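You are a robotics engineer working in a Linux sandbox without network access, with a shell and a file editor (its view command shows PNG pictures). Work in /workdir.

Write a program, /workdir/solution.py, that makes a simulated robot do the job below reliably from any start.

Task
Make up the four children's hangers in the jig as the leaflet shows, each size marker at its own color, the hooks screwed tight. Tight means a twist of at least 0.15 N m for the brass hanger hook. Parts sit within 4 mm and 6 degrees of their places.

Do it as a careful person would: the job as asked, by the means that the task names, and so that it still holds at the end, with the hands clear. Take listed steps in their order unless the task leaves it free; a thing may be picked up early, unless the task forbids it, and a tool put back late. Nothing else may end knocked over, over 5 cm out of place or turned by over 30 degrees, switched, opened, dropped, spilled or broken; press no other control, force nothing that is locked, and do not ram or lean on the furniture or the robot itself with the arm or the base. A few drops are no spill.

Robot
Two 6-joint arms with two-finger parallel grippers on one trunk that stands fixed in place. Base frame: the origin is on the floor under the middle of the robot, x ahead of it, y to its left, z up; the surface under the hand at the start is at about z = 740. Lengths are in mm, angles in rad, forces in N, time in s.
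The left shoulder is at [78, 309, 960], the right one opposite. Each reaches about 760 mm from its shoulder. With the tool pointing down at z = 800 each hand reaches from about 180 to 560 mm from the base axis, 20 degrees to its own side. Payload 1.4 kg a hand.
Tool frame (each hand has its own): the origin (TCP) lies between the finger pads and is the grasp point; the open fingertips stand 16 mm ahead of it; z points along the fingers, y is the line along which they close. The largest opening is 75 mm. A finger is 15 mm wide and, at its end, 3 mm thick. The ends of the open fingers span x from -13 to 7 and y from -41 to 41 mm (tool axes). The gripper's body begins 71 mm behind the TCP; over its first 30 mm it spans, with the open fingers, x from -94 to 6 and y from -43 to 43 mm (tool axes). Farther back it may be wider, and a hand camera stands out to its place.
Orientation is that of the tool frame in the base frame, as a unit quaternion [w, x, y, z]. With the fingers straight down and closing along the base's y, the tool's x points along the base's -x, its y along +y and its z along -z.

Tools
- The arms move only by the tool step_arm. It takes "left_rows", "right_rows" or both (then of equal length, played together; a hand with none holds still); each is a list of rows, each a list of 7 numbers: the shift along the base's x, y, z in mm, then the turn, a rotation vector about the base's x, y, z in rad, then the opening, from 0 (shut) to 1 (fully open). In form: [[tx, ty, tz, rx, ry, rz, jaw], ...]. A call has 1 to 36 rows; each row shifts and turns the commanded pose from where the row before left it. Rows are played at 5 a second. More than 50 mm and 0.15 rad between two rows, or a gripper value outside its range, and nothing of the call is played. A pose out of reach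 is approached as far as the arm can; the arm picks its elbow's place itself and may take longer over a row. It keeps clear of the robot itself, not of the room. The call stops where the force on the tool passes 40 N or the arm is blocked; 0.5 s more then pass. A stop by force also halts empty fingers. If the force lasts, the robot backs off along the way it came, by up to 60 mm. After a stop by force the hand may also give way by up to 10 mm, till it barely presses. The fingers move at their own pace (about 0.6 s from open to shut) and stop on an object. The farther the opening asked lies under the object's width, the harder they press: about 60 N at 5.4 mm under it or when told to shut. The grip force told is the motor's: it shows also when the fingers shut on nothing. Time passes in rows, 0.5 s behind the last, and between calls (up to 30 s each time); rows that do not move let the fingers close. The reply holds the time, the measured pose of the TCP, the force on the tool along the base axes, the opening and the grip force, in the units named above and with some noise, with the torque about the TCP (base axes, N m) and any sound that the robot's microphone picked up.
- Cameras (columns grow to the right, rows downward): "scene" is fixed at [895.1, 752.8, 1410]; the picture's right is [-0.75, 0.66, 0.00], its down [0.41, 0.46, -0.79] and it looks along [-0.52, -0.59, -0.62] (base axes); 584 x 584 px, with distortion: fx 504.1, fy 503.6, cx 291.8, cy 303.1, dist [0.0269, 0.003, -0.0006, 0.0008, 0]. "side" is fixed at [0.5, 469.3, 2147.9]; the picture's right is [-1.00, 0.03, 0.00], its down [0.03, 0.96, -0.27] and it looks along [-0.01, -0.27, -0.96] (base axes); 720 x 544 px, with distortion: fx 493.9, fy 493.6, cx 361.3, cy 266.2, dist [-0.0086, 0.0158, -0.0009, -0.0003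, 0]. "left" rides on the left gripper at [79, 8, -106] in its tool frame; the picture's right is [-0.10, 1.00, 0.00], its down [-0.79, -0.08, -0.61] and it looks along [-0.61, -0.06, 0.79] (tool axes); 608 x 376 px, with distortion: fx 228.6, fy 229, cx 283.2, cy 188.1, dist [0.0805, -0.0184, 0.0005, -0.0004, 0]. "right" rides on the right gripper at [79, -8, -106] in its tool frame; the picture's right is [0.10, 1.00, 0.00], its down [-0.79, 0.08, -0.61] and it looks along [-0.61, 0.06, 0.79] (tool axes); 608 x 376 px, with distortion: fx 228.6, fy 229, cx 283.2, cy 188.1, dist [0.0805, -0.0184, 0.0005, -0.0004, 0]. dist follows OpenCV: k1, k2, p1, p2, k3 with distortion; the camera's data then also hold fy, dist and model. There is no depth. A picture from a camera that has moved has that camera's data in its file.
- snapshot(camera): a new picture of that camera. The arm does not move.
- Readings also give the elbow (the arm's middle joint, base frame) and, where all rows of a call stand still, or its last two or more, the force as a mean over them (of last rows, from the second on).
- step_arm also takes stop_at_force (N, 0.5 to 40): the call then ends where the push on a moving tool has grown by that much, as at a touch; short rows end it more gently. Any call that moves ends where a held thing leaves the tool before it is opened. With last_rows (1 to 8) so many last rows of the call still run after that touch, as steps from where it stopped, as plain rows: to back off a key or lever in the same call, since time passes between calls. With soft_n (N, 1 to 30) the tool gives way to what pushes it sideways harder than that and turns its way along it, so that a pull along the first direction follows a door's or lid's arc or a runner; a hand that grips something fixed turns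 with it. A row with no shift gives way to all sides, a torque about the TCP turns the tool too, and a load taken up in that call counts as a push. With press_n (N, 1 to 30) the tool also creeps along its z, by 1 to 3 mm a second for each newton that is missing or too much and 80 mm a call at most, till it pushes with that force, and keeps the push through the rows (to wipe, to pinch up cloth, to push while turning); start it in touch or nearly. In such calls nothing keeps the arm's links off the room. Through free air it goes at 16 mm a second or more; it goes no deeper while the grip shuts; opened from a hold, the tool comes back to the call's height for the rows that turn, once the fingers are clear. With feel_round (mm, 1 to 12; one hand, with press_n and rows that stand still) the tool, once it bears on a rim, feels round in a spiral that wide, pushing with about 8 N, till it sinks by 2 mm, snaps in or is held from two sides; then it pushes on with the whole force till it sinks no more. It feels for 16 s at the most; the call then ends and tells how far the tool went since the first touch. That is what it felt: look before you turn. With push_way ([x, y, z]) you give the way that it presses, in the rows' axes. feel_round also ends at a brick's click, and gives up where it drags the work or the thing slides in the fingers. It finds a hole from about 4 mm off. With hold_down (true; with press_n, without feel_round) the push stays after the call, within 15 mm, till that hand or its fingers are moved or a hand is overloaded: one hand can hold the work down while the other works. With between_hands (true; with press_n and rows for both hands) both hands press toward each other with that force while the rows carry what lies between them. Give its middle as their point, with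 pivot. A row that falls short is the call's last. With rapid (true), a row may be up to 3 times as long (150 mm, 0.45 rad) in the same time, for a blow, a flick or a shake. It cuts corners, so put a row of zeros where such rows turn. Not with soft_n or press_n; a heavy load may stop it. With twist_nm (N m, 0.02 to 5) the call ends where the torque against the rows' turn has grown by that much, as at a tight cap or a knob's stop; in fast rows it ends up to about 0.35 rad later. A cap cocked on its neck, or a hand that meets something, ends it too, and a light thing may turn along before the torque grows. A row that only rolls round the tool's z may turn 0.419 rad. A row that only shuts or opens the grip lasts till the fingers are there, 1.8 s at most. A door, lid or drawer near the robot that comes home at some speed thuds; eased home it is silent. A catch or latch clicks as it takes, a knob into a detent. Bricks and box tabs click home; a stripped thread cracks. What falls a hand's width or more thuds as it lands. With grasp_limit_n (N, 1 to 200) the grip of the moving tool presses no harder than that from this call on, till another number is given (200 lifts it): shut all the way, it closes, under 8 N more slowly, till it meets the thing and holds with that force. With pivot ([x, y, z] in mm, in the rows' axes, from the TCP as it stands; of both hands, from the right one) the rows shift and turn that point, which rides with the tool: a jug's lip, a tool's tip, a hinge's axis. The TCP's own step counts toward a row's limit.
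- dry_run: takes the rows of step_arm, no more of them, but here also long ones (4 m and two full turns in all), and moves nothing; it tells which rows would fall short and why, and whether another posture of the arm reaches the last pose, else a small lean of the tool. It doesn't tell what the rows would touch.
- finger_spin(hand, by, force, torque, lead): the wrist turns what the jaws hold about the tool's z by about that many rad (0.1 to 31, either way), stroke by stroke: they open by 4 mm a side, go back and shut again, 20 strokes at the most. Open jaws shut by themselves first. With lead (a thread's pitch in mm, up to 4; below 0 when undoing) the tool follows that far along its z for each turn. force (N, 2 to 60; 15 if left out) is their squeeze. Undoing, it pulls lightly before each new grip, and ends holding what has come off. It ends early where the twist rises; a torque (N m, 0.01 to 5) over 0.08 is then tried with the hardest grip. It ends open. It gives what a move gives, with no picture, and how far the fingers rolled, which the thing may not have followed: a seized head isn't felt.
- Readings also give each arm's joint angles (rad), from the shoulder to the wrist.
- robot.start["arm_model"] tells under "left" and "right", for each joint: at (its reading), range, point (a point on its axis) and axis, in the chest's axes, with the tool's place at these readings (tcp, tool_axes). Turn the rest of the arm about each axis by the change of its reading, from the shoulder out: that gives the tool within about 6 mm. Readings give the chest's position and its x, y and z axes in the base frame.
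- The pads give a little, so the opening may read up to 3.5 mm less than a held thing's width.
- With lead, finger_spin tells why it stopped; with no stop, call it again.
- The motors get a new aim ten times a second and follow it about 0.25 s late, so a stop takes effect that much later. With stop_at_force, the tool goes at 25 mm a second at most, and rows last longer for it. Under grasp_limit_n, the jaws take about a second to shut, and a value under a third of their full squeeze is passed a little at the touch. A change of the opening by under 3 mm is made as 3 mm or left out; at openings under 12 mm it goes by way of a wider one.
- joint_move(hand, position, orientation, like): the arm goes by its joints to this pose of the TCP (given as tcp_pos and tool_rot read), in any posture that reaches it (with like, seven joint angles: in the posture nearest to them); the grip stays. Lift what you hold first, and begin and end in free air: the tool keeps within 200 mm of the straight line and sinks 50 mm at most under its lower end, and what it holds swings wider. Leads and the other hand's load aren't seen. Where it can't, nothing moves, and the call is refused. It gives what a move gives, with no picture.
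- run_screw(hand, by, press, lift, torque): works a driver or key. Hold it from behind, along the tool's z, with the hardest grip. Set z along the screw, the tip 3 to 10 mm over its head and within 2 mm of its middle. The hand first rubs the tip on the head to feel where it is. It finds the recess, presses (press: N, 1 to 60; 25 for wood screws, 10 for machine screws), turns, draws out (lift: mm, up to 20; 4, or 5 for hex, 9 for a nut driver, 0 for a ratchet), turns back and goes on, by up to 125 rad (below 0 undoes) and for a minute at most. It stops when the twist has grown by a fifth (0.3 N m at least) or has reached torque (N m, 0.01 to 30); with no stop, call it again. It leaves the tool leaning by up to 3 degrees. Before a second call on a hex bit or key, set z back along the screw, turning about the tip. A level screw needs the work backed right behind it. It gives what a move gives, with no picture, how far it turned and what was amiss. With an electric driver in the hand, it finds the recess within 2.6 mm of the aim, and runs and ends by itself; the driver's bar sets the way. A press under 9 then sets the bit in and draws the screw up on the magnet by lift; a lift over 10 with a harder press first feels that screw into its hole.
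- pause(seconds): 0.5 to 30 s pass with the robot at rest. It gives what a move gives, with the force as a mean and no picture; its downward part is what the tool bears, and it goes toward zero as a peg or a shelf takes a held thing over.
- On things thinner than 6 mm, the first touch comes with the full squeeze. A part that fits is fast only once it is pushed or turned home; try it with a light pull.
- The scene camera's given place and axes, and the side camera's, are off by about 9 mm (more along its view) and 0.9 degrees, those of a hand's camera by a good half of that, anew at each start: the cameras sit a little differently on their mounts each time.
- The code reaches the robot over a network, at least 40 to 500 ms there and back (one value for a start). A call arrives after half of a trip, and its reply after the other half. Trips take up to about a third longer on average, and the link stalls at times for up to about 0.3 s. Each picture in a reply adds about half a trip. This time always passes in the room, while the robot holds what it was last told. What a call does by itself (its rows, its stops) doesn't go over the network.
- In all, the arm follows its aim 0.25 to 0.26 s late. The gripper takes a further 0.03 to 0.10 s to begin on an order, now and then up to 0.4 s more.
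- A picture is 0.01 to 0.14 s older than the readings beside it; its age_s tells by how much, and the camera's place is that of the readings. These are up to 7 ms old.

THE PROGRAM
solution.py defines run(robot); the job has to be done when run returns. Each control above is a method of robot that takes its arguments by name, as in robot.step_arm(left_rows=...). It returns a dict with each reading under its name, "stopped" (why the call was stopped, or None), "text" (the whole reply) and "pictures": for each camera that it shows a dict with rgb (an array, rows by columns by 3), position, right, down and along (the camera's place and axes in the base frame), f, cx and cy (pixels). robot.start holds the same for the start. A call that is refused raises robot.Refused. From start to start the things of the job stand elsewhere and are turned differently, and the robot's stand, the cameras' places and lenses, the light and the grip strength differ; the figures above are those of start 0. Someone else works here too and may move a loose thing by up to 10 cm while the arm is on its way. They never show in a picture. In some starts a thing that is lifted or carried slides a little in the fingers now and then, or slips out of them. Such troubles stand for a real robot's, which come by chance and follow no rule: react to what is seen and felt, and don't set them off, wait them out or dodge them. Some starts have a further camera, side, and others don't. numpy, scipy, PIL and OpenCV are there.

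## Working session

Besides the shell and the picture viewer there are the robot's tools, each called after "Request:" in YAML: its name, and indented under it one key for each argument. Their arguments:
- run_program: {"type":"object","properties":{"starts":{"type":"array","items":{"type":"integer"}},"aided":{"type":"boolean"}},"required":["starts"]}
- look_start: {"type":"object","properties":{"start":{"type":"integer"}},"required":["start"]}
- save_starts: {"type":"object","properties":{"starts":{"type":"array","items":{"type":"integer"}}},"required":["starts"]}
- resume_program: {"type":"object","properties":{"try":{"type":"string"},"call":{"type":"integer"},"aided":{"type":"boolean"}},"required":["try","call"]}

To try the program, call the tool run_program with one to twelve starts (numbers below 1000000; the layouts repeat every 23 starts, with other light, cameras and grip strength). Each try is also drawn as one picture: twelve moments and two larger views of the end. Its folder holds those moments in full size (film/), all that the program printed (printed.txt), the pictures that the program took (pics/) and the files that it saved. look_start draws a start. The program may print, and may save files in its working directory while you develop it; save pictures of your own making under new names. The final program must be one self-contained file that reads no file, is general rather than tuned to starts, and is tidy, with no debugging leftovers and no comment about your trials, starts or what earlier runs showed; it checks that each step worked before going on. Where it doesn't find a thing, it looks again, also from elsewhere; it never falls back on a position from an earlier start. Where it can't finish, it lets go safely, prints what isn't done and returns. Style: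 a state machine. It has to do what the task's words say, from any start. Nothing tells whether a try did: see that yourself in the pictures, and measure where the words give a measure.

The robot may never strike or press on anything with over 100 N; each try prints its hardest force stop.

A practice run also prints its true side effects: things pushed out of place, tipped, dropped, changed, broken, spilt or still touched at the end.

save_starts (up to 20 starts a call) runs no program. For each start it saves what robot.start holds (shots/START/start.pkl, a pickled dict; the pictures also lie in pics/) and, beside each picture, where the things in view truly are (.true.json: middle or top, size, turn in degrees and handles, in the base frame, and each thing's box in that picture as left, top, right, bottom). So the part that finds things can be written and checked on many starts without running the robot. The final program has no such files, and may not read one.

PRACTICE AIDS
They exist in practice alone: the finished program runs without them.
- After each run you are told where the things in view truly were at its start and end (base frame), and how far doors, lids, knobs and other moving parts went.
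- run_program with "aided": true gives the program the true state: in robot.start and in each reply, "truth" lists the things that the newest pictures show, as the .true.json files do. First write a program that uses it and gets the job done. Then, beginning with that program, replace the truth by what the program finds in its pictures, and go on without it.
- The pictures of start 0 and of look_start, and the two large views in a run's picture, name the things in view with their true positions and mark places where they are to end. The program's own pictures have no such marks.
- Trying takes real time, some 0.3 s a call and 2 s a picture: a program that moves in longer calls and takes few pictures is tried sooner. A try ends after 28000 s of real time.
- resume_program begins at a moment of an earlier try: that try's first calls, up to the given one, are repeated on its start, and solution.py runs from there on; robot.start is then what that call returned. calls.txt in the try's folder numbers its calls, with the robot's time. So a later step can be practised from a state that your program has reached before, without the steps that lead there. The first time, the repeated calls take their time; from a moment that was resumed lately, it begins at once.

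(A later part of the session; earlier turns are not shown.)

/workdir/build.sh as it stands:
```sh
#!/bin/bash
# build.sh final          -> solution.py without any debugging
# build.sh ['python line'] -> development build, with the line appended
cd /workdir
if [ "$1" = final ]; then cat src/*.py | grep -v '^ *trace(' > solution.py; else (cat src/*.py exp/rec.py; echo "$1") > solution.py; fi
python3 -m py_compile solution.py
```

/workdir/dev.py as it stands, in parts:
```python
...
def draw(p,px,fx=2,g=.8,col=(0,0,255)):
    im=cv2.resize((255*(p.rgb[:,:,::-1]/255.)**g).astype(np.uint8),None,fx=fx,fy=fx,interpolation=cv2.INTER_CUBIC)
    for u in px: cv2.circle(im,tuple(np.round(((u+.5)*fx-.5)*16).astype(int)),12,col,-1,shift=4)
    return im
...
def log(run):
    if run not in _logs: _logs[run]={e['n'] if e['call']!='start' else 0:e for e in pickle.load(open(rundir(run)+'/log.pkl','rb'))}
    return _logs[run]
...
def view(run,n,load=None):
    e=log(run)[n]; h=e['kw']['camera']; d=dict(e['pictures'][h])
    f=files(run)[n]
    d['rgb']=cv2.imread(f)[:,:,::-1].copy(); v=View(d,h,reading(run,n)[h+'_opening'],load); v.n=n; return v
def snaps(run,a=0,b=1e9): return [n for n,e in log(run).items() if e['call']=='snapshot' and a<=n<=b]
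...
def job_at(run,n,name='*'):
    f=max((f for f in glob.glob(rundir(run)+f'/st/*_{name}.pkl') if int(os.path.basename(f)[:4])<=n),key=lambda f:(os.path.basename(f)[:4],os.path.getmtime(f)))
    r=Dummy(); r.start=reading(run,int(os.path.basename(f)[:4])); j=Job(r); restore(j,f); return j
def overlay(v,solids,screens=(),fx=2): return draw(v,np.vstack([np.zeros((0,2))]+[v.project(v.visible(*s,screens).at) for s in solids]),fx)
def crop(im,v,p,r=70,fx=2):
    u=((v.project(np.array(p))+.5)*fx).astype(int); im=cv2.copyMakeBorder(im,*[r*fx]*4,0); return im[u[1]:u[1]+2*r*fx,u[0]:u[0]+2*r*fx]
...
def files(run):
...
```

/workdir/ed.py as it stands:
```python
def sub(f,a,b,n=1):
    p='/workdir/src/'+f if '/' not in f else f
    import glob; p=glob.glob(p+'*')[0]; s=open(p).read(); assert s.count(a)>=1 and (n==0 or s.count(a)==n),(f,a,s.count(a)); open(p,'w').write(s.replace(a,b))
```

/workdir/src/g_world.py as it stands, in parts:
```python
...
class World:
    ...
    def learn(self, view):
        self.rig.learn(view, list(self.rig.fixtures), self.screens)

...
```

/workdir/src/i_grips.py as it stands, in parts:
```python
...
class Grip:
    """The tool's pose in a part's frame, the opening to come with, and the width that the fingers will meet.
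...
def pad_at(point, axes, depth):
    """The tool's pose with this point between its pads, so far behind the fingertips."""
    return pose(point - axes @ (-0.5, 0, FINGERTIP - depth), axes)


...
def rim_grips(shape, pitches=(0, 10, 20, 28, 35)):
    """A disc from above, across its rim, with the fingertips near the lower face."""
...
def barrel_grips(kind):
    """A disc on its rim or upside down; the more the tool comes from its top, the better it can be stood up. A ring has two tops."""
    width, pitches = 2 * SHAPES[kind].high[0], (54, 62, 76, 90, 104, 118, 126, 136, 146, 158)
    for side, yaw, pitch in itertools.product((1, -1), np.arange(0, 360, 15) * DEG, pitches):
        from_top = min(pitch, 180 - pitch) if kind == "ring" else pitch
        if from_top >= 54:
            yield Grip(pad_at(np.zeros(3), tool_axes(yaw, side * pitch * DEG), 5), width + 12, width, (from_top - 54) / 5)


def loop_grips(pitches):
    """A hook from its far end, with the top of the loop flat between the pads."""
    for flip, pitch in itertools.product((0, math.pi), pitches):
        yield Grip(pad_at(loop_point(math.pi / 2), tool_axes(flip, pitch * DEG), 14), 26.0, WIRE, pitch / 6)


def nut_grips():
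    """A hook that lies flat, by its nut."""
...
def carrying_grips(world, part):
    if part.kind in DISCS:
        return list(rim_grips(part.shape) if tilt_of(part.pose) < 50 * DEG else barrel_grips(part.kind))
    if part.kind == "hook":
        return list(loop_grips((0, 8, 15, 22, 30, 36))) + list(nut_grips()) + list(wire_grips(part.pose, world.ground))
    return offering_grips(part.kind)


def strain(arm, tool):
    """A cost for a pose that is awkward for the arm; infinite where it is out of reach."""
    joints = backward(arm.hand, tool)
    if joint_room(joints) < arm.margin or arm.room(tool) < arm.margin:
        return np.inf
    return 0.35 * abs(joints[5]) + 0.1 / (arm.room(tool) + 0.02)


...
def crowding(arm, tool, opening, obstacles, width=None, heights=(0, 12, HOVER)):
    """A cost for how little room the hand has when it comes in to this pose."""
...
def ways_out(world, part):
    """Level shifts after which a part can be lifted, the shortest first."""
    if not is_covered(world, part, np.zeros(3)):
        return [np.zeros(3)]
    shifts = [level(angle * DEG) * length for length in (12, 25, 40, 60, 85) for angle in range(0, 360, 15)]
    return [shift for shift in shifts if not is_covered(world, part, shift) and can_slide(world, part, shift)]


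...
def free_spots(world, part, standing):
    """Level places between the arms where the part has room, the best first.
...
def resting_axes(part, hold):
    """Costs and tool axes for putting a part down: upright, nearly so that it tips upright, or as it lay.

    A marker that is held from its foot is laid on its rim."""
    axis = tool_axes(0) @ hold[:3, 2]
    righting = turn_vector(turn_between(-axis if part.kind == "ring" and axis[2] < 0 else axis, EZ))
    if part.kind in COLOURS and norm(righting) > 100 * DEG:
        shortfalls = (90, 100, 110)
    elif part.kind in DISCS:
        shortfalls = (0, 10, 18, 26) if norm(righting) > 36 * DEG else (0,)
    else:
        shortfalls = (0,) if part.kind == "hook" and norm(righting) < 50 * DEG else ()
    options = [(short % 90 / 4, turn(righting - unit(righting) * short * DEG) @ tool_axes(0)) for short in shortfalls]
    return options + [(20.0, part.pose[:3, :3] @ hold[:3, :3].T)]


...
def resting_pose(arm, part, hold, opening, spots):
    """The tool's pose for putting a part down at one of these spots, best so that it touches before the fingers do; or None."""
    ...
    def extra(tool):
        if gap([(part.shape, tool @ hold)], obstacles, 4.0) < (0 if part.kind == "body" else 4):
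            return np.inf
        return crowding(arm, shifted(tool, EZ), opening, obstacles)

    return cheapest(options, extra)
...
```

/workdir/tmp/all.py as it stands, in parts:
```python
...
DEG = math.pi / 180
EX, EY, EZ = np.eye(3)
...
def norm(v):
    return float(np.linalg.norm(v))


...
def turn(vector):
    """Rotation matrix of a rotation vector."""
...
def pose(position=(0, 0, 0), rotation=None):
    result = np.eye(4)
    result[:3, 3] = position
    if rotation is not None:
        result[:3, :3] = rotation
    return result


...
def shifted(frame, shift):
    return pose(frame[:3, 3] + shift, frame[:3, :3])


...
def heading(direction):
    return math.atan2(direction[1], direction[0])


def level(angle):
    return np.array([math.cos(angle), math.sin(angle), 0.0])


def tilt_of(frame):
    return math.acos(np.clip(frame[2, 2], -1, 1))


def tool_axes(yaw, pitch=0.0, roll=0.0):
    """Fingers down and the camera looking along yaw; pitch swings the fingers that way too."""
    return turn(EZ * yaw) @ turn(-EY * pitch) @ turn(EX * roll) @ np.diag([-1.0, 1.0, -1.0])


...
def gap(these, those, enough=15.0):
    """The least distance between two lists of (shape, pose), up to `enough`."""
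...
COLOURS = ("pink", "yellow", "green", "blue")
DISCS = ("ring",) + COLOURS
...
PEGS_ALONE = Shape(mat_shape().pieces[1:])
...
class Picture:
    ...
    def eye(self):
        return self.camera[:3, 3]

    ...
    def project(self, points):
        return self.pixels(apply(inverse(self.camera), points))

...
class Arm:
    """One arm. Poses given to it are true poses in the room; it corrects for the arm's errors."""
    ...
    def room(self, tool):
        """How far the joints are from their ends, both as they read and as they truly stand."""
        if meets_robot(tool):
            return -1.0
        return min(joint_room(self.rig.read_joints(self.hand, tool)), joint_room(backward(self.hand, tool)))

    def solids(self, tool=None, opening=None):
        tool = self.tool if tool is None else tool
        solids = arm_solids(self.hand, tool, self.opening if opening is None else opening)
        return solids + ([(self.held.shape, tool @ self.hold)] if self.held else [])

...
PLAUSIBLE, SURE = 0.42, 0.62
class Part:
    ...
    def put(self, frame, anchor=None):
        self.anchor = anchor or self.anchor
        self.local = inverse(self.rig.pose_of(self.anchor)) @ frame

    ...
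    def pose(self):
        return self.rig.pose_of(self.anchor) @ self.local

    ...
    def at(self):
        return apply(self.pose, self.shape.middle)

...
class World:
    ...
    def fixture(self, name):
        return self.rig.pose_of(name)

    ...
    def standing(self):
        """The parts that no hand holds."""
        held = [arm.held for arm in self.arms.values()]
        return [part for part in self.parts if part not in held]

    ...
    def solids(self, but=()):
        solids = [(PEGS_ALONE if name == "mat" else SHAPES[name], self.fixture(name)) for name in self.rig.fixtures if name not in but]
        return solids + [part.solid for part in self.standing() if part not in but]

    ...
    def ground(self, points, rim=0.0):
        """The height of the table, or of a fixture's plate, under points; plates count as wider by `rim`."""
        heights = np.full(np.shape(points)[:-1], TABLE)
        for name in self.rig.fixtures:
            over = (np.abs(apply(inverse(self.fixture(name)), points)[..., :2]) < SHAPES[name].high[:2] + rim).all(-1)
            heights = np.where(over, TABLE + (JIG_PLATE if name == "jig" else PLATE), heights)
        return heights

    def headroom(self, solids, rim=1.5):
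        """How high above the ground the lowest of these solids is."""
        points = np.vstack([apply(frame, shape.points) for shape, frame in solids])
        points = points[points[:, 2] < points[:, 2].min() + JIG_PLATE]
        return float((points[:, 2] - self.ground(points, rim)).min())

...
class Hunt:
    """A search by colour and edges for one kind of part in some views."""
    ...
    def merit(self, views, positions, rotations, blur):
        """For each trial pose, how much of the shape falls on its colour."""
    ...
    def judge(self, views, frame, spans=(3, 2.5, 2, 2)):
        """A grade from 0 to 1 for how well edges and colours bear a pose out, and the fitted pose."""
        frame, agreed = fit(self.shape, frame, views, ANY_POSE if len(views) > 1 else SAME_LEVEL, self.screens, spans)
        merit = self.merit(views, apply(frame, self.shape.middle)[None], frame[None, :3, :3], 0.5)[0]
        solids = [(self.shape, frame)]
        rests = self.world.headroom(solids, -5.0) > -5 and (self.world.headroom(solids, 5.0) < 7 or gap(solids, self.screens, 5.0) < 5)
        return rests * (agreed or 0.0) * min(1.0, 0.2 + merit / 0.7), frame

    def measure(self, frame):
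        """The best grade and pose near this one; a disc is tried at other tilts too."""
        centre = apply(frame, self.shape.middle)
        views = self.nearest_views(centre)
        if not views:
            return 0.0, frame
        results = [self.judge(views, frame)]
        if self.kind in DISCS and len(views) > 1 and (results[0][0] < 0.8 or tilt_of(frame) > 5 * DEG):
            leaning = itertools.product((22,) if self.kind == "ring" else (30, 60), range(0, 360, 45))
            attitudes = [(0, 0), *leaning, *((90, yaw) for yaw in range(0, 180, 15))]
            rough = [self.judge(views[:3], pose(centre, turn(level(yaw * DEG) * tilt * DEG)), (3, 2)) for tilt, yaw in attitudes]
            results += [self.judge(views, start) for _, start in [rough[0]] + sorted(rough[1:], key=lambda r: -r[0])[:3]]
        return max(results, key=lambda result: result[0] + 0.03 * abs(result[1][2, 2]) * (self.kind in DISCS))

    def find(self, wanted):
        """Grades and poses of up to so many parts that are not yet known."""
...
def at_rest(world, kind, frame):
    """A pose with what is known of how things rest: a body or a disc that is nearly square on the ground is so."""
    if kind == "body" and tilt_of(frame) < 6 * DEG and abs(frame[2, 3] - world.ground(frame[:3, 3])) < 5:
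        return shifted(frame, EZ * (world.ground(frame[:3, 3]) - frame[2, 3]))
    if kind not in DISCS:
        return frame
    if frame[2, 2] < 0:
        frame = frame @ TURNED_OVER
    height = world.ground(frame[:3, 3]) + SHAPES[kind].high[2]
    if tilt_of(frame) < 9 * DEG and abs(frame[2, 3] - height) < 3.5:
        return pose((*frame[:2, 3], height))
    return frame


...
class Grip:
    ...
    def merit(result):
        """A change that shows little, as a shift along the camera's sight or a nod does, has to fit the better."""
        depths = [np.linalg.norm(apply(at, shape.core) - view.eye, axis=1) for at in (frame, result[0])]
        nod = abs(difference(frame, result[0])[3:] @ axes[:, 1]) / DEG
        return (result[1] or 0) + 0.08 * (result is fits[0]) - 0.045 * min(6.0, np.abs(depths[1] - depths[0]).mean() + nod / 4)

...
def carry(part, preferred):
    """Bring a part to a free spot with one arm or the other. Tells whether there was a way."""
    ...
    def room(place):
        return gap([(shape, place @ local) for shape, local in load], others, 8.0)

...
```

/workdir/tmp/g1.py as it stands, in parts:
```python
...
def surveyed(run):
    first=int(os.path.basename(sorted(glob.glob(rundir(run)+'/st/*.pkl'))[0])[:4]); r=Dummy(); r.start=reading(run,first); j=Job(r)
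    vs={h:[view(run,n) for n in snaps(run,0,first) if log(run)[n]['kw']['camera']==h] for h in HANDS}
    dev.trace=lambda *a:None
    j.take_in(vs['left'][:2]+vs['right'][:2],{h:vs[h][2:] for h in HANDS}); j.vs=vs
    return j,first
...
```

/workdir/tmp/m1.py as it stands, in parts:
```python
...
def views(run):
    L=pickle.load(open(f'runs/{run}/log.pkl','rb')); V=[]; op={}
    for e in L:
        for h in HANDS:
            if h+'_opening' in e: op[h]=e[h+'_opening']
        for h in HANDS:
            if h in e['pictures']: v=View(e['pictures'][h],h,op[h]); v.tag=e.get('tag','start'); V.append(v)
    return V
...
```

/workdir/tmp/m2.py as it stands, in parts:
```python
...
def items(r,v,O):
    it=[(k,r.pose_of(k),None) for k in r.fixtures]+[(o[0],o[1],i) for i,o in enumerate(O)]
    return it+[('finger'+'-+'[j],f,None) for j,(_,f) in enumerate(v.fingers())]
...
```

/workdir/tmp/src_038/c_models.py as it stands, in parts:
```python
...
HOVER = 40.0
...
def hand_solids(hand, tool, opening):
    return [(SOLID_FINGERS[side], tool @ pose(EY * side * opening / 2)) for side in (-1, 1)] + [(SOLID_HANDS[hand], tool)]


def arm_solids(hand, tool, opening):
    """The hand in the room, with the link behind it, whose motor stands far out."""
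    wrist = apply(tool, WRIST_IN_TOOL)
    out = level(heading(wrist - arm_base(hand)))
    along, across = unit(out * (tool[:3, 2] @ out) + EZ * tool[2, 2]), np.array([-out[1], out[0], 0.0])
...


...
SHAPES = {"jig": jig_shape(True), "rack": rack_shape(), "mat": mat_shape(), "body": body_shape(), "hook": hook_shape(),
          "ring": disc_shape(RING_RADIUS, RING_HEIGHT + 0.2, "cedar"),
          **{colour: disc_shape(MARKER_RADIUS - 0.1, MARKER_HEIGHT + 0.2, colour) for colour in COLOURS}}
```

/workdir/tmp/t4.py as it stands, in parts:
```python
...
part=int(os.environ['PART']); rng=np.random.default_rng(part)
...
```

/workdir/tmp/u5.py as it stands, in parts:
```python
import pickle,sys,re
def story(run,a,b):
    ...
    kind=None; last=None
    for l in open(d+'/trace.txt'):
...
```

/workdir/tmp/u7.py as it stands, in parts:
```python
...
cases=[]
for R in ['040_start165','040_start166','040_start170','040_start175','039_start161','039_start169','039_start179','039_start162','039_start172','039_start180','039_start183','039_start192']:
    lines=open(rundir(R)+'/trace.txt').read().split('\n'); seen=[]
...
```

```bash
cd /workdir && cat > tmp/u6.py <<'E'
exec(open('dev.py').read())
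R='041_start170'
j=job_at(R,640,'examine'); w=j.world
ims=[]; P=[315,-35,750]
for n in snaps(R,637,652):
    if n in files(R):
        v=view(R,n); w.learn(v)
        ims.append(crop(draw(v,v.project(np.array([P])),4),v,P,32,4)); print(n,{k:round(q,2) for k,q in v.seen.items()},v.eye.round())
ims+= [ims[0]*0]*(-len(ims)%4)
cv2.imwrite('tmp/u6.png',np.vstack([np.hstack(ims[k:k+4]) for k in range(0,len(ims),4)]))
E
python3 -c "exec(open('tmp/u6.py').read())"; python3 -c "
exec(open('tmp/u5.py').read()); story('041_start170',784,815);story('041_start170',1225,1275)" | cut -c1-150; cat src/g_world.py | sed -n 1,130p
```

```text
638 {'jig': 0.72, 'mat': 0.76} [ 321. -147.  933.]
640 {'jig': 0.52, 'mat': 0.78} [213. -62. 933.]
642 {'jig': 0.54, 'mat': 0.8} [211. -61. 936.]
644 {'jig': 0.8, 'mat': 0.77} [ 319. -146.  937.]
646 {'jig': 0.68, 'mat': 0.76} [ 250. -114.  839.]
648 {'jig': 0.51, 'mat': 0.74} [200. -19. 853.]
650 {'jig': 0.58, 'mat': 0.99} [ 353. -148.  852.]
652 {'jig': 0.91, 'mat': 0.65} [305. -66. 950.]
 784   stock blue 0.70 [333.2 -78.8 749.7] [ 0.2 -0.1 -0.2] 90  <<326 -78 750 y-159 t90
 784   reads blue 2 0.59 0.87
 784 sweep blue [333.4 -97.8 760. ] [ 0. 0. -1.] [ 0. 57. 0.]
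 788   again blue 1.00 [ 0.3 0.4 -0. ] 
 794 == blue 3 9  <<327 -19 750 y-167 t90
 798   stock blue 0.16 [333.7 -28.6 749.5] [ 0.4 0.3 -0.7] 90
 798   found blue 0.88 [334.6 -19.7 748.4] 89
 798 == blue 3 10
 802   stock blue 0.90 [334.6 -19.7 748.4] [-0.2 0. -0. ] 91
 802   reads blue 2 0.60 0.87
 802 SETBACK there is no way to take the blue ()
 810 == blue 3 11
 815   stock blue 0.86 [334.4 -19.6 748.4] [ 0.1 -0.1 0.1] 91
 815   reads blue 2 0.60 0.86
 815 SETBACK there is no way to take the blue ()
1226 == pink 0 5  <<373 -90 756 y46 t180
1230   stock pink 0.90 [377.6 -90.2 757.8] [ 1.9 -1.1 -1.4] 1
1230   reads pink 2 0.45 0.51
1232   reads pink 3 0.51 0.64
1234   reads pink 4 0.45 0.73
1234 NOW INVERTED pink
1234 pick right pink [379.5 -91.2 756.1] 180 16.40 [ 0.6 0.3 -0.7] 32.80
1237   again pink 0.96 [-0.9 -0.6 -0.1] 
1243   grasp pink [-0.3 0. 0.2] 18.90 [ 0. 0.1 -0.3]  <<374 -91 756 y47 t180
1245   load pink 18.90 ((0.53 [ 0.9 -0. 0.2 0. -0.1 -0. ]) (  <<374 -91 796 y47 t180
1245 set down pink [ 333.4 -104.3 762.1] [-0.5 0.4 -0.8] 100
1247   load pink 18.90 ((0.55 [-0.4 -0. 0.1 -0. 0.6 0. ]) (0  <<321 -100 792 y22 t100
1250   stopped right stopped in row 3 (right hand): the arm was blocked (forearm on something outside); the co  <<326 -97 756 y22 t100
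1250 SETBACK the right arm has run into something (carry set_down descend push follow send)
1251 set down pink [383.1 -94. 770.4] [-0.4 0.4 -0.8] 100  <<323 -98 778 y22 t100
1253   load pink 18.90 ((0.65 [ 0.1 -0. 0.1 -0.1 0.1 0.1]) (  <<368 -89 800 y22 t100
1270 == pink 0 1  <<372 -91 758 y50 t90
1275   stock pink 0.66 [378.1 -90. 760.7] [-0.3 -1.7 -2.5] 90
1275   reads pink 2 0.35 0.48


# ======================================================================================
# What is known of the work place
# ======================================================================================

# Grades, from 0 to 1, for how well the pictures bear a part out.
PLAUSIBLE, SURE = 0.42, 0.62


class Part:
    """A thing of the job. Its pose is kept against a fixture, so that it moves with what is learnt of that."""

    def __init__(self, kind, rig, anchor, frame, grade):
        self.kind, self.shape, self.rig = kind, SHAPES[kind], rig
        self.grade, self.slot, self.trials = grade, None, 0
        self.done, self.inverted, self.twist = False, False, 0.0
        self.put(frame, anchor)

    def put(self, frame, anchor=None):
        self.anchor = anchor or self.anchor
        self.local = inverse(self.rig.pose_of(self.anchor)) @ frame

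    @property
    def pose(self):
        return self.rig.pose_of(self.anchor) @ self.local

    @property
    def at(self):
        return apply(self.pose, self.shape.middle)

    @property
    def solid(self):
        return self.shape, self.pose


class World:
    def __init__(self):
        self.rig = Rig()
        self.arms, self.white = {}, {}
        self.parts, self.patches = [], []
        self.keep_out = [(Shape([box(150, 900, -700, 900, 0, 125, None, 60)]), pose(EZ * TABLE))]
        self.edge = self.jig_home = self.last_loss = None
        self.fallen = False

    def fixture(self, name):
        return self.rig.pose_of(name)

    def add(self, kind, anchor, frame, grade=0.0):
        self.parts.append(Part(kind, self.rig, anchor, frame, grade))
        return self.parts[-1]

    def standing(self):
        """The parts that no hand holds."""
        held = [arm.held for arm in self.arms.values()]
        return [part for part in self.parts if part not in held]

    def loose(self, kind=None):
        return [part for part in self.standing() if part.slot is None and kind in (None, part.kind)]

    def mounted(self):
        return [part for part in self.standing() if part.slot is not None]

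    def stack(self, slot):
        """The parts of one hanger, from the body up."""
        return sorted([part for part in self.standing() if part.slot == slot], key=lambda part: part.at[2])

    def lose(self, part):
        self.parts.remove(part)
        if part.grade > SURE:
            self.last_loss = part.at

    def sure_of(self, kind):
        return sum(part.kind == kind and part.grade > SURE for part in self.parts)

    def footprint(self, name, spacing=10.0):
        low, high = SHAPES[name].low, SHAPES[name].high
        return apply(self.fixture(name), Marks.rectangle(low[0], high[0], low[1], high[1], 0, "any", spacing).at)

    def mark_bounds(self, views):
        """The table's near edge, and a bound on the right beyond which a wall may stand."""
        rims = np.vstack([self.footprint(name) for name in ("rack", "mat")])
        self.edge = table_edge(views, rims[:, 0].min())
        wall = min([self.fixture("mat")[1, 3] - 335] + [part.at[1] - 75 for part in self.parts])
        self.keep_out = [(Shape([box(150, 900, wall - 100, wall, 0, 600, None, 200)]), pose(EZ * TABLE))]

    def solids(self, but=()):
        solids = [(PEGS_ALONE if name == "mat" else SHAPES[name], self.fixture(name)) for name in self.rig.fixtures if name not in but]
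        return solids + [part.solid for part in self.standing() if part not in but]

    def obstacles(self, arm, but=()):
        others = [solid for other in self.arms.values() if other is not arm and other not in but for solid in other.solids()]
        return self.keep_out + self.solids(but) + others

    def screens(self, rig, values):
        """The hanger bodies, which hide much of the fixtures; until they are found, they are taken to be in the rack."""
        bodies = [rig.pose_of(part.anchor, values) @ part.local for part in self.standing() if part.kind == "body"]
        if not self.parts and "rack" in rig.fixtures:
            bodies = [rig.pose_of("rack", values) @ pose((0, y, PLATE)) for y in RACK_SLOTS]
        return [(SHAPES["body"], frame) for frame in bodies]

    def learn(self, view):
        self.rig.learn(view, list(self.rig.fixtures), self.screens)

    def ground(self, points, rim=0.0):
        """The height of the table, or of a fixture's plate, under points; plates count as wider by `rim`."""
        heights = np.full(np.shape(points)[:-1], TABLE)
        for name in self.rig.fixtures:
            over = (np.abs(apply(inverse(self.fixture(name)), points)[..., :2]) < SHAPES[name].high[:2] + rim).all(-1)
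            heights = np.where(over, TABLE + (JIG_PLATE if name == "jig" else PLATE), heights)
        return heights

    def headroom(self, solids, rim=1.5):
        """How high above the ground the lowest of these solids is."""
        points = np.vstack([apply(frame, shape.points) for shape, frame in solids])
        points = points[points[:, 2] < points[:, 2].min() + JIG_PLATE]
        return float((points[:, 2] - self.ground(points, rim)).min())

    def likeness(self, view, kind):
        """For each pixel, from 0 to 1, how much its colour is that of this kind of part."""
        chroma = view.chroma - self.white[view.hand]
        shares, misses = [], []
        for ground in GROUND_HUES:
            way, rest = np.float32(HUES[kind]) - ground, chroma - ground
            shares.append(rest @ way / (way @ way))
            misses.append(np.abs(rest @ unit((way[1], -way[0]))))
        share = np.minimum(*shares)
        return np.float32(np.clip((share - 0.3) / 0.35, 0, 1) * np.clip((0.12 + 0.13 * share - np.minimum(*misses)) / 0.1, 0, 1))
```

View /workdir/tmp/u6.png

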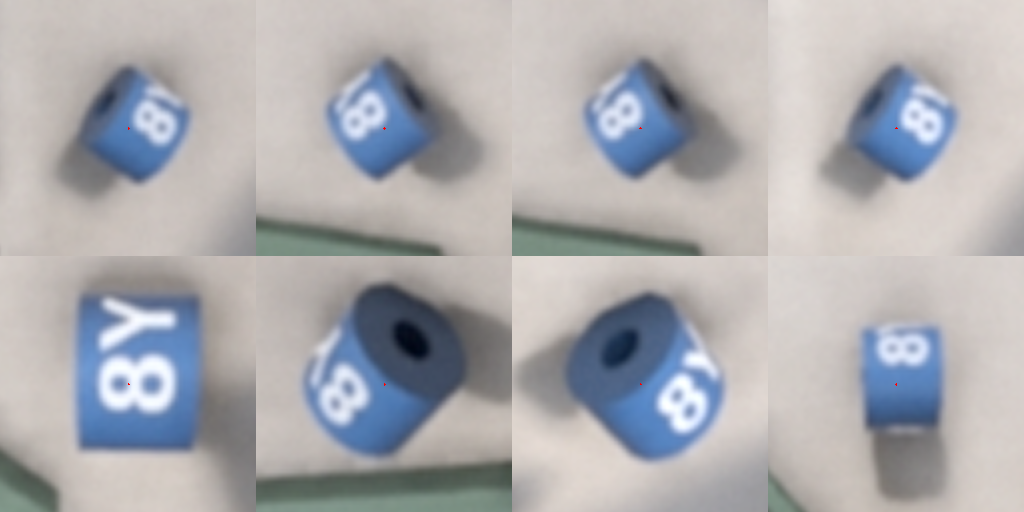

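```bash
cd /workdir && cat > tmp/u9.py <<'E'
exec(open('dev.py').read())
R='041_start170'
j=job_at(R,802,'fetch'); w=j.world; p=j.part
print(p.at,p.pose[:3,2])
spots=free_spots(w,p,False)[:5]; print(spots)
for dz in (0,2):
  p.put(shifted(p.pose,EZ*dz))
  for arm in (j.right,j.left):
    obs=w.keep_out+w.solids([p]); c=collections.Counter()
    for g in carrying_grips(w,p):
        t=p.pose@g.local
        if t[2,2]<-.6:
            c[round(g.cost*5+54), 'far' if strain(arm,t)==np.inf else 'crowd' if crowding(arm,t,g.opening,obs,g.width)==np.inf else 'rest' if resting_pose(arm,p,g.hold,g.opening,spots) is None else 'ok']+=1
    print(dz,arm.hand,{k:v for k,v in c.items() if k[1] in('ok','rest')},len(ways_out(w,p)))
j=job_at(R,1250,'recover'); w=j.world; a=j.right
for s,name in zip(a.solids(),('f','f','hand','wrist','held')): print(name,[(q.kind,round(gap([s],[q.solid],40.),1)) for q in w.standing() if gap([s],[q.solid],40.)<40],round(w.headroom([s])),round(gap([s],[(PEGS_ALONE,w.fixture('mat'))],40.)))
print(log(R)[1250]['text'][:900])
E
python3 -c "exec(open('tmp/u9.py').read())"
```

```text
[334.4 -19.7 748.4] [ 0.2 -1.  -0. ]
[array([328., -10., 740.]), array([318., -40., 740.]), array([378., -40., 748.]), array([328., -70., 740.]), array([308.,  20., 740.])]
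0 right {} 1
0 left {} 1
2 right {} 1
2 left {} 1
f [] 5 28
f [] 5 18
hand [('hook', np.float64(30.1))] 14 21
wrist [('hook', np.float64(5.7))] 69 40
held [] 4 40
t: 2650.0
left_tcp_pos: [228.6, 475.5, 999.6]
left_tool_rot: [-0.006, -0.034, 0.999, -0.015]
left_ft_force: [-0.2, -0.9, -1.2]
left_moment: [0.0, 0.0, -0.04]
left_opening: 31.1
left_grip_force: 0.0
left_joint angles: [-0.709, 0.047, 0.0, 1.703, 1.421, 1.555, -0.641]
left_elbow: [84.0, 321.0, 1223.9]
right_tcp_pos: [337.5, -105.3, 775.7]
right_tool_rot: [-0.322, 0.365, 0.868, 0.102]
right_ft_force: [-4.0, 0.9, 3.1]
right_moment: [-0.03, -0.08, -0.02]
right_opening: 18.9
right_grip_force: 34.2
right_joint angles: [0.26, 0.965, 0.0, 1.571, 1.045, 1.021, 0.929]
right_elbow: [288.8, -238.9, 1110.1]
right joints allow a turn about the tool's z of: [1.047, -3.142]
the right forearm leant on something, up to 25 N
chest position: [0.1, -0.1, 959.9]
chest axes: [[1.0, 0.0, 0.0001], [0.0, 1.0, 0.0], [-0.0001, 0.0, 1.0]]
stops so far: 1
stopped in row 3 (right hand): the arm was blocked (forearm on 
```

```bash
cd /workdir && cat > tmp/u9.py <<'E'
exec(open('dev.py').read())
R='041_start170'
j=job_at(R,802,'fetch'); w=j.world; p=j.part
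print([(q.kind,q.at.round(),round(q.grade,2),round(gap([p.solid],[q.solid],60.),1)) for q in w.standing() if q is not p and gap([p.solid],[q.solid],60.)<60])
print(gap([p.solid],[(SHAPES['jig'],w.fixture('jig'))],60.),gap([p.solid],[(SHAPES['mat'],w.fixture('mat'))],60.))
arm=j.right; obs=w.keep_out+w.solids([p])
for g in carrying_grips(w,p):
    t=p.pose@g.local
    if t[2,2]<-.6 and abs(t[2,1])<.15 and strain(arm,t)<np.inf: print(round(g.cost*5+54),t[:3,2],round(w.headroom(hand_solids('right',t,g.opening)),1),round(gap(arm_solids('right',t,g.opening),obs),1),round(arm.room(shifted(t,EZ*HOVER)),2))
E
python3 -c "exec(open('tmp/u9.py').read())"; grep -n "def solid_finger" -A10 src/c_models.py
```

```text
[('body', array([346.,  76., 803.]), 1.0, np.float64(53.6))]
25.45535946573375 3.5358200420978623
54 [-0.2  0.6 -0.8] -10.8 15.0 0.21
62 [-0.2  0.4 -0.9] -8.4 15.0 0.18
76 [-0.2  0.2 -1. ] -7.8 15.0 0.11
54 [-0.   0.6 -0.8] -3.9 15.0 0.2
62 [ 0.   0.5 -0.9] -3.7 15.0 0.15
76 [ 0.1  0.3 -1. ] -3.2 15.0 0.07
54 [-0.2  0.6 -0.8] -8.5 15.0 0.85
62 [-0.2  0.4 -0.9] -8.4 15.0 0.85
76 [-0.2  0.2 -1. ] -7.8 0.3 0.68
90 [-0.1 -0.  -1. ] -6.9 -10.4 0.49
104 [-0.1 -0.2 -1. ] -7.7 -19.2 0.28
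118 [ 0.  -0.5 -0.9] -8.3 -19.2 0.02
54 [-0.   0.6 -0.8] -3.9 15.0 0.88
62 [ 0.   0.5 -0.9] -3.7 15.0 0.95
76 [ 0.1  0.3 -1. ] -3.2 5.5 1.06
90 [ 0.1  0.  -1. ] -2.3 -10.5 0.85
104 [ 0.2 -0.2 -1. ] -3.1 -18.3 0.61
118 [ 0.2 -0.4 -0.9] -3.7 -19.4 0.32
126 [ 0.2 -0.5 -0.8] -16.0 -17.5 0.13
89:def solid_finger(side):
90-    sections = [(16, 4, -5, 3), (11, 7.5, -10, 3.2), (0, 7.5, -19, 6.2), (-28, 8, -50, 12), (-50, 8, -92, 26), (-71, 8, -94, 26)]
91-    rings = [[(x, y * side, z) for x in (front, back) for y in (0, outer)] for z, front, back, outer in sections]
92-    return Shape([Piece(a + b, None) for a, b in zip(rings, rings[1:])])
93-
94-
95-def solid_hand(hand):
96-    """The gripper's body, the wrist, and the camera on its bracket."""
97-    camera = apply(MOUNT[hand], box(-23, 23, -23, 23, -24, 3, None).corners)
98-    wrist = lathe([(40, -240), (40, -101)], None, 12, 10).corners + (-44, 0, 0)
99-    return Shape([box(-94, 8, -45, 45, -101, -62, None), Piece(wrist, None), Piece(camera, None), box(-10, 80, -20, 20, -145, -115, None)])
```

```bash
cd /workdir && sed -i "s/for R in \['040_start165'/for R in ['041_start165','041_start166','041_start170','041_start175','040_start165'/" tmp/u7.py && python3 -c "exec(open('tmp/u7.py').read())" | head -1 && (ALL=1 P=0 OF=2 python3 -c "exec(open('tmp/u8.py').read())" & ALL=1 P=1 OF=2 python3 -c "exec(open('tmp/u8.py').read())"; wait)
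```

```text
215 Counter({0: 100, 90: 87, 180: 23, 30: 5})
start170 671 blue 90 32 0.49 -0.0 [310. -35. 750.]
bad 1 time 26 grades [0.49, 0.75, 0.88]
start183 731 green 0 10 0.69 0.3 [313.   0. 748.]
bad 1 time 26 grades [0.47, 0.7, 0.87]
```

```bash
cd /workdir && cp -r src tmp/src_041 && PYTHONPATH=. python3 - <<'E'
from ed import sub
sub('h_p','''            leaning = itertools.product((22,) if self.kind == "ring" else (30, 60), range(0, 360, 45))
            attitudes = [(0, 0), *leaning, *((90, yaw) for yaw in range(0, 180, 15))]
            rough = [self.judge(views[:3], pose(centre, turn(level(yaw * DEG) * tilt * DEG)), (3, 2)) for tilt, yaw in attitudes]
''','''            leaning = itertools.product((22,) if self.kind == "ring" else (30, 60), range(0, 360, 45))
            on_its_rim = np.r_[centre[:2], self.world.ground(centre) + self.shape.high[0]]
            places = [centre] if norm(centre - on_its_rim) < 2 else [centre, on_its_rim]
            starts = [pose(centre)] + [pose(centre, turn(level(yaw * DEG) * tilt * DEG)) for tilt, yaw in leaning]
            starts += [pose(place, turn(level(yaw * DEG) * math.pi / 2)) for place in places for yaw in range(0, 180, 15)]
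            rough = [self.judge(views[:3], start, (3, 2)) for start in starts]
''')
sub('h_p','''    height = world.ground(frame[:3, 3]) + SHAPES[kind].high[2]
    if tilt_of(frame) < 9 * DEG and abs(frame[2, 3] - height) < 3.5:
        return pose((*frame[:2, 3], height))
    return frame
''','''    on_its_rim, _, on_its_face = world.ground(frame[:3, 3]) + SHAPES[kind].high - frame[2, 3]
    if tilt_of(frame) < 9 * DEG and abs(on_its_face) < 3.5:
        return pose(frame[:3, 3] + EZ * on_its_face)
    return shifted(frame, EZ * on_its_rim) if tilt_of(frame) > 84 * DEG and abs(on_its_rim) < 3.5 else frame
''')
sub('i_','''            yield Grip(pad_at(np.zeros(3), tool_axes(yaw, side * pitch * DEG), 5), width + 12, width, (from_top - 54) / 5)

''','''            yield Grip(pad_at(np.zeros(3), tool_axes(yaw, side * pitch * DEG), 5), width + 12, width, (from_top - 54) / 5)


def end_grips(kind):
    """A disc on its rim, by its faces; so it can be moved, but not stood up."""
    width = 2 * SHAPES[kind].high[2]
    for yaw, side in itertools.product(np.arange(0, 360, 15) * DEG, (1, -1)):
        yield Grip(pad_at(np.zeros(3), tool_axes(yaw, math.pi / 2) @ turn(EZ * side * math.pi / 2), 0), width + 12, width, 22.0)

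''')
sub('i_','''        return list(rim_grips(part.shape) if tilt_of(part.pose) < 50 * DEG else barrel_grips(part.kind))
''','''        return list(rim_grips(part.shape)) if tilt_of(part.pose) < 50 * DEG else [*barrel_grips(part.kind), *end_grips(part.kind)]
''')
sub('i_','''    if part.kind in COLOURS and norm(righting) > 100 * DEG:
        shortfalls = (90, 100, 110)
''','''    if part.kind in DISCS and abs(hold[1, 2]) > 0.9:
        shortfalls = ()
    elif part.kind in COLOURS and norm(righting) > 100 * DEG:
        shortfalls = (90, 100, 110)
''')
sub('i_','''        return crowding(arm, shifted(tool, EZ), opening, obstacles)
''','''        wrist_room = gap(arm_solids(arm.hand, tool, opening)[2:], obstacles, 15.0)
        return crowding(arm, shifted(tool, EZ), opening, obstacles) + (15 - wrist_room) / 2
''')
E
(ALL=1 P=0 OF=2 python3 -c "exec(open('tmp/u8.py').read())" & ALL=1 P=1 OF=2 python3 -c "exec(open('tmp/u8.py').read())"; wait)
cat > tmp/u9.py <<'E'
exec(open('dev.py').read())
R='041_start170'
j=job_at(R,802,'fetch'); w=j.world; p=j.part; p.put(at_rest(w,p.kind,p.pose)); print(p.at)
Arm.make_way=lambda *a:None
def pick(arm,part,grip): arm.held,arm.hold,arm.opening=part,grip.hold,grip.width; print(arm.hand,grip.cost,(part.pose@grip.local)[:3,2])
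def set_down(arm,firm):
    tool=resting_pose(arm,p,arm.hold,35,free_spots(w,p,True)); print(tool[:3,3],tool[:3,2],(tool@arm.hold)[:3,2])
t=time.time(); print(carry(p,j.right),time.time()-t)
E
python3 -c "exec(open('tmp/u9.py').read())"; (PART=0 python3 -c "exec(open('tmp/t4.py').read())" > tmp/o0 & PART=1 python3 -c "exec(open('tmp/t4.py').read())" > tmp/o1; wait); cat tmp/o0 tmp/o1
```

```text
start170 671 blue 90 32 0.49 -0.0 [310. -35. 750.]
bad 1 time 28 grades [0.49, 0.75, 0.88]
start183 731 green 0 10 0.69 0.3 [313.   0. 748.]
bad 1 time 29 grades [0.47, 0.7, 0.87]
[334.4 -19.7 750.4]
right 22.0 [ 0.1  0.  -1. ]
[330.6 -11.  766.8] [-0.1  0.  -1. ] [-0.4 -0.9  0. ]
True 4.613559722900391
31 [412.  62.] 90 l54 >17 4s | 31 [412.  62.] 90 r54 >17 4s | 31 [ 501. -192.] 90 r54 >17 5s | 31 [296.  25.] 90 r164 >90 r54 >17 9s | 31 [599.  26.] 90 r164 >90 r54 >17 9s | 31 [ 573. -287.] 90 r54 >17 5s | 31 [349.  45.] 90 l90 >90 r54 >17 9s | 31 [ 390. -131.] 180 r136 >110 r104 >90 r54 >17 14s | 31 [332. -32.] 180 r136 >110 r104 >90 r54 >17 14s | 
41 [ 470. -193.] 90 r62 >25 3s | 41 [ 470. -193.] 90 r54 >17 3s | 41 [613. -26.] 90 NOWAY 1s | 41 [515. -90.] 90 r104 >90 r54 >17 7s | 41 [426.  56.] 90 l164 >90 r54 >17 7s | 41 [378. -71.] 90 r90 >90 r54 >17 7s | 41 [ 467. -165.] 90 r118 >90 r62 >10 7s | 41 [ 579. -209.] 180 r136 >100 r54 >17 8s | 41 [275.  33.] 180 r136 >100 r54 >17 7s | 
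57 [ 386. -144.] 28 r54 >0 3s | 57 [ 386. -144.] 152 r136 >90 r76 >90 r54 >17 11s | 57 [415.  51.] 90 NOWAY 1s | 57 [ 441. -240.] 90 r54 >9 3s | 57 [ 460. -221.] 90 r76 >25 3s | 57 [ 507. -181.] 90 r164 >90 r54 >17 6s | 57 [379. -48.] 90 r54 >17 3s | 57 [465. -52.] 180 NOWAY 1s | 57 [485. -88.] 180 r136 >100 r54 >17 7s | 
46 [519.   5.] 89 l62 >25 3s | 46 [519.   5.] 91 r62 >25 3s | 46 [ 606. -175.] 90 r164 >90 r54 >25 7s | 46 [ 573. -136.] 90 r164 >90 r54 >25 7s | 46 [353.   1.] 90 r54 >25 3s | 46 [436.  15.] 90 r104 >90 r54 >25 7s | 46 [ 470. -246.] 90 r62 >17 4s | 46 [ 401. -195.] 180 r136 >100 r76 >100 r54 >25 11s | 46 [ 422. -106.] 180 r136 >100 r76 >100 r54 >25 11s | 
54 [ 480. -241.] 89 r54 >17 5s | 54 [ 480. -241.] 91 r54 >17 4s | 54 [ 384. -236.] 90 r164 >90 r54 >17 9s | 54 [ 462. -254.] 90 r54 >17 4s | 54 [547. -55.] 90 r164 >90 r54 >17 9s | 54 [307. -89.] 90 r62 >10 4s | 54 [314. -43.] 90 r90 >90 r54 >17 9s | 54 [ 487. -196.] 180 r136 >100 r54 >17 9s | 54 [342.  28.] 180 r136 >100 r54 >17 9s | 
64 [ 470. -194.] 90 r54 >17 3s | 64 [ 470. -194.] 90 r62 >25 3s | 64 [ 540. -223.] 90 r54 >17 3s | 64 [ 315. -267.] 90 r90 >90 r54 >17 7s | 64 [568.  51.] 90 l164 >90 r54 >17 7s | 64 [ 346. -297.] 90 r54 >17 3s | 64 [514.  34.] 90 l164 >90 r54 >17 7s | 64 [324. -44.] 180 r136 >100 r54 >17 7s | 64 [ 606. -240.] 180 r136 >100 r54 >17 8s | 
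```

```bash
cd /workdir && cat > tmp/u10.py <<'E'
exec(open('dev.py').read())
R='041_start170'
for n in (640,671,695):
  j=job_at(R,n,'examine'); w=j.world; p=j.part
  vs=[view(R,x) for x in snaps(R,n+1,n+5)][:2]
  for v in vs: w.learn(v)
  h=Hunt(w,'blue',vs,[p]); print(p.at, w.ground(p.at))
  out=[]
  for yaw in range(0,180,15):
    g,f=h.judge(vs,pose((315.5,-37,750.4),turn(level(yaw*DEG)*math.pi/2)),(3,2)); out.append((round(g,2),yaw,f[:3,3],round(tilt_of(f)/DEG),round(heading(f[:3,2])/DEG),round(h.merit(vs,f[None,:3,3],f[None,:3,:3],.5)[0],2)))
  for o in sorted(out,key=lambda o:-o[0])[:3]: print(*o)
  g,f=h.measure(p.pose); print('measure',g,f[:3,3],tilt_of(f)/DEG)
ims=[crop(overlay(v,[(p.shape,f)],fx=6),v,p.at,24,6) for v in vs]+[crop(cv2.resize(np.uint8(np.dstack([h.maps[v]]*3)*255),None,fx=6,fy=6),v,p.at,24,6) for v in vs]
cv2.imwrite('tmp/u6.png',np.hstack(ims))
E
python3 -c "exec(open('tmp/u10.py').read())"
```

```text
[314.1 -39.6 755.7] 740.0
0.36 45 [314.9 -36.9 750.5] 81 -46 0.69
0.28 30 [315.2 -36.6 750.2] 86 -59 0.52
0.26 150 [314.4 -37.3 751.5] 83 58 0.56
measure 0.50896305 [314.  -38.6 755.5] 53.15049161771253
[313.5 -39.3 755.5] 740.0
0.75 60 [316.6 -35.9 749.1] 90 -33 0.61
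0.55 45 [316.3 -36.4 749.3] 91 -39 0.61
0.48 150 [315.9 -36.9 750.2] 84 59 0.56
measure 0.4661401 [312.9 -37.7 755. ] 61.33588470465321
[312.9 -37.7 755. ] 740.0
0.76 60 [316.6 -35.8 749. ] 90 -33 0.61
0.53 45 [316.2 -36.4 749.3] 91 -39 0.61
0.45 150 [315.9 -36.9 750.1] 84 59 0.55
measure 0.5162604288145661 [312.8 -36.  753.7] 34.54662179666696
```

View /workdir/tmp/u6.png

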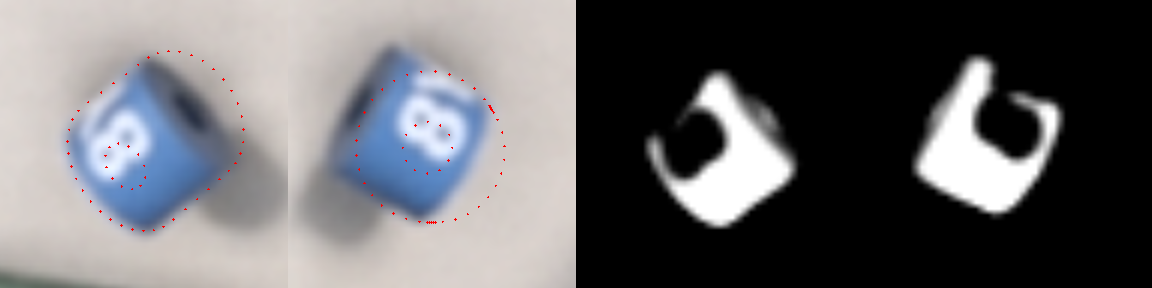

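```bash
cd /workdir && PYTHONPATH=. python3 - <<'E'
from ed import sub
sub('h_p','''            on_its_rim = np.r_[centre[:2], self.world.ground(centre) + self.shape.high[0]]
''','''            sight = centre - np.mean([view.eye for view in views], 0)
            on_its_rim = centre + sight * (self.world.ground(centre) + self.shape.high[0] - centre[2]) / sight[2]
''')
sub('h_p','''            rough = [self.judge(views[:3], start, (3, 2)) for start in starts]
''','''            rough = [self.judge(views[:3], start, spans) for spans in ((3, 2), (6, 4, 3, 2)) for start in starts]
''')
E
python3 -c "exec(open('tmp/u10.py').read())" | grep measure; (ALL=1 P=0 OF=2 python3 -c "exec(open('tmp/u8.py').read())" & ALL=1 P=1 OF=2 python3 -c "exec(open('tmp/u8.py').read())"; wait)
```

```text
measure 0.5194494962041571 [315.  -36.4 749.5] 76.0186479506029
measure 0.7882050493373718 [316.9 -35.7 748.9] 89.84098415705925
measure 0.8107087018812261 [316.9 -35.7 748.8] 89.76910900401991
start170 926 green 90 72 0.47 0.79 [ 324. -104.  750.]
bad 1 time 64 grades [0.47, 0.76, 0.88]
bad 0 time 68 grades [0.53, 0.71, 0.88]
```

```bash
cd /workdir && grep -l "take_in" tmp/*.py | grep -v "all.py\|final" | xargs ls -t | head -3; f=$(grep -l "take_in" tmp/*.py | grep -v "all.py\|final" | xargs ls -t | head -1); cat $f; for d in runs/0[34]*; do [ -f $d/log.pkl ] && [ $(ls $d/pics | wc -l) -gt 100 ] && head -1 $d/trace.txt | grep -q survey && echo -n "$(basename $d) "; done; df -h /workdir | tail -1
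```

```text
tmp/g1.py
from dev import *
import dev
def surveyed(run):
    first=int(os.path.basename(sorted(glob.glob(rundir(run)+'/st/*.pkl'))[0])[:4]); r=Dummy(); r.start=reading(run,first); j=Job(r)
    vs={h:[view(run,n) for n in snaps(run,0,first) if log(run)[n]['kw']['camera']==h] for h in HANDS}
    dev.trace=lambda *a:None
    j.take_in(vs['left'][:2]+vs['right'][:2],{h:vs[h][2:] for h in HANDS}); j.vs=vs
    return j,first
if __name__=='__main__':
  for run in RUNS:
    t0=time.time()
    try: j,first=surveyed(run)
    except Setback as e: print(run,e); continue
    w=j.world; g=w.rig; T={}
    truth=[t for n in snaps(run,0,first) for t in log(run)[n].get('truth') or []]
    err=[min([np.array(t['centre'])-p.at for t in truth if ('ring' in t['name'] or 'marker' in t['name'])],key=norm) for p in w.parts if p.kind in DISCS] if truth else np.zeros((1,3))
    weak=sum(min(v.seen.values(),default=1)<.4 for h in HANDS for v in j.vs[h][2:])
    print(run,'parts',len(w.parts),'sure',sum(p.grade>SURE for p in w.parts),'weak',weak,'matyaw %.1f'%(g.values[g.fixtures['mat']][2]/DEG),'err',np.median(err,0),'stretch',g.values[[12,38]]/DEG,'J3',g.values[[3,29]]/DEG,'t',round(time.time()-t0),flush=True)
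031_start46 031_start48 031_start53 031_start54 031_start57 031_start58 031_start60 031_start61 031_start62 031_start63 031_start64 031_start66 039_start161 039_start162 039_start169 039_start172 039_start179 039_start180 039_start183 039_start192 040_start165 040_start166 040_start170 040_start175 041_start165 041_start166 041_start170 041_start175 /dev/vda        252G   14G   68G  17% /ls: cannot access 'runs/030_start24/pics': No such file or directory
ls: cannot access 'runs/030_start26/pics': No such file or directory
ls: cannot access 'runs/030_start27/pics': No such file or directory
ls: cannot access 'runs/030_start28/pics': No such file or directory
ls: cannot access 'runs/030_start29/pics': No such file or directory
ls: cannot access 'runs/030_start31/pics': No such file or directory
ls: cannot access 'runs/030_start32/pics': No such file or directory
ls: cannot access 'runs/030_start33/pics': No such file or directory
ls: cannot access 'runs/030_start34/pics': No such file or directory
ls: cannot access 'runs/030_start36/pics': No such file or directory
ls: cannot access 'runs/030_start39/pics': No such file or directory
ls: cannot access 'runs/030_start41/pics': No such file or directory
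```

```bash
cd /workdir && cat > tmp/u11.py <<'E'
exec(open('tmp/g1.py').read().split("if __name__")[0])
RUNS='031_start46 031_start48 031_start53 031_start54 031_start57 031_start58 031_start60 031_start61 031_start62 031_start63 031_start64 031_start66 039_start162 039_start180 039_start183 041_start165 041_start166 041_start170 041_start175 039_start192'.split()[int(os.environ['P'])::2]
for run in RUNS:
    t0=time.time(); j,first=surveyed(run); w=j.world
    truth={(t['name'],tuple(t['centre'])):t for n in snaps(run,0,first) for t in log(run)[n].get('truth') or []}.values()
    D=[p for p in w.parts if p.kind in DISCS]; M=[min([t for t in truth if p.kind in t['name']],key=lambda t:norm(t['centre']-p.at)) for p in D]
    E=np.array([t['centre']-p.at for p,t in zip(D,M)]); E-=np.median(E,0)
    print(run[9:],len(w.parts),'sure',sum(p.grade>SURE for p in D),'maxerr %.1f'%np.linalg.norm(E,axis=1).max(),'tilterr %d'%max(abs(tilt_of(p.pose)/DEG-min(t['tilt'],180-t['tilt'])) for p,t in zip(D,M)),round(time.time()-t0),'s',end=' | ',flush=True)
E
(P=0 python3 -c "exec(open('tmp/u11.py').read())" > tmp/o0 & P=1 python3 -c "exec(open('tmp/u11.py').read())" > tmp/o1; wait); cat tmp/o0; echo; cat tmp/o1
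```

```text
46 16 sure 8 maxerr 1.6 tilterr 0 26 s | 53 16 sure 8 maxerr 1.3 tilterr 0 35 s | 57 16 sure 8 maxerr 1.9 tilterr 0 29 s | 60 16 sure 8 maxerr 0.9 tilterr 0 25 s | 62 16 sure 8 maxerr 0.7 tilterr 0 25 s | 64 16 sure 8 maxerr 1.8 tilterr 0 33 s | 162 16 sure 8 maxerr 2.1 tilterr 0 30 s | 
48 16 sure 8 maxerr 1.1 tilterr 1 42 s | 54 16 sure 8 maxerr 1.5 tilterr 1 28 s | 58 16 sure 8 maxerr 1.3 tilterr 0 23 s | 61 16 sure 8 maxerr 0.9 tilterr 1 25 s | 63 16 sure 8 maxerr 1.9 tilterr 1 29 s | 66 16 sure 8 maxerr 1.2 tilterr 0 25 s | 180 16 sure 8 maxerr 2.0 tilterr 1 208 s | 165 16 sure 8 maxerr 1.4 tilterr 1 39 s | 170 15 sure 8 maxerr 0.3 tilterr 0 26 s | 192 16 sure 8 maxerr 1.6 tilterr 2 27 s | 
```

```bash
cd /workdir && free -m | head -2; sed -i "s/^RUNS=.*/RUNS='039_start183 041_start166 041_start175 039_start180'.split()/" tmp/u11.py && python3 -c "exec(open('tmp/u11.py').read())"; echo; ./build.sh final && python3 -m pyflakes solution.py 2>&1 | head; grep -c "" solution.py; grep -n "trace\|print(" solution.py; awk 'length>150' solution.py | wc -l; python3 - <<'E'
import ast,re,collections
s=open('/workdir/solution.py').read(); t=ast.parse(s)
names=[n.name for n in ast.walk(t) if isinstance(n,(ast.FunctionDef,ast.ClassDef))]+[x.id for n in t.body if isinstance(n,ast.Assign) for g in n.targets for x in ast.walk(g) if isinstance(x,ast.Name)]
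c=collections.Counter(re.findall(r'\w+',s)); print([n for n in names if c[n]<2])
for f in ast.walk(t):
    if isinstance(f,ast.FunctionDef):
        st={x.id for x in ast.walk(f) if isinstance(x,ast.Name) and isinstance(x.ctx,ast.Store)}; ld={x.id for x in ast.walk(f) if isinstance(x,ast.Name) and isinstance(x.ctx,ast.Load)}
        if st-ld-{'_'}: print(f.name,st-ld-{'_'})
E
```

```text
               total        used        free      shared  buff/cache   available
Mem:            3984         350        3596          13         262        3634
183 16 sure 8 maxerr 2.1 tilterr 1 23 s | 166 16 sure 8 maxerr 1.3 tilterr 0 19 s | 175 16 sure 8 maxerr 0.9 tilterr 1 20 s | 180 16 sure 8 maxerr 2.0 tilterr 1 29 s | 
python3.13: No module named pyflakes
3045
1226:    def footprint(self, name, spacing=10.0):
1232:        rims = np.vstack([self.footprint(name) for name in ("rack", "mat")])
2300:    rims = np.vstack([world.footprint("rack"), world.footprint("mat"), things])
2753:                print("Setback: %s." % setback)
3026:            return print("Not done: the jig, the rack and the mat were not all found, so nothing was mounted.")
3028:            print("Not done: the %s at the %s patch." % (LAYERS[layer], self.world.patches[slot]))
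3031:            print("Not done: the hanger at the %s patch does not sit straight." % self.world.patches[slot])
3034:            print("Not done: the %s size marker is upside down." % part.kind)
3036:            print("Not done: the jig is not back where it stood.")
3039:            print("All four hangers are made up; their hooks are tight at %s N m." % twists)
0
['__len__', '__getitem__']
rule_out {'free'}
fetch {'world'}
```

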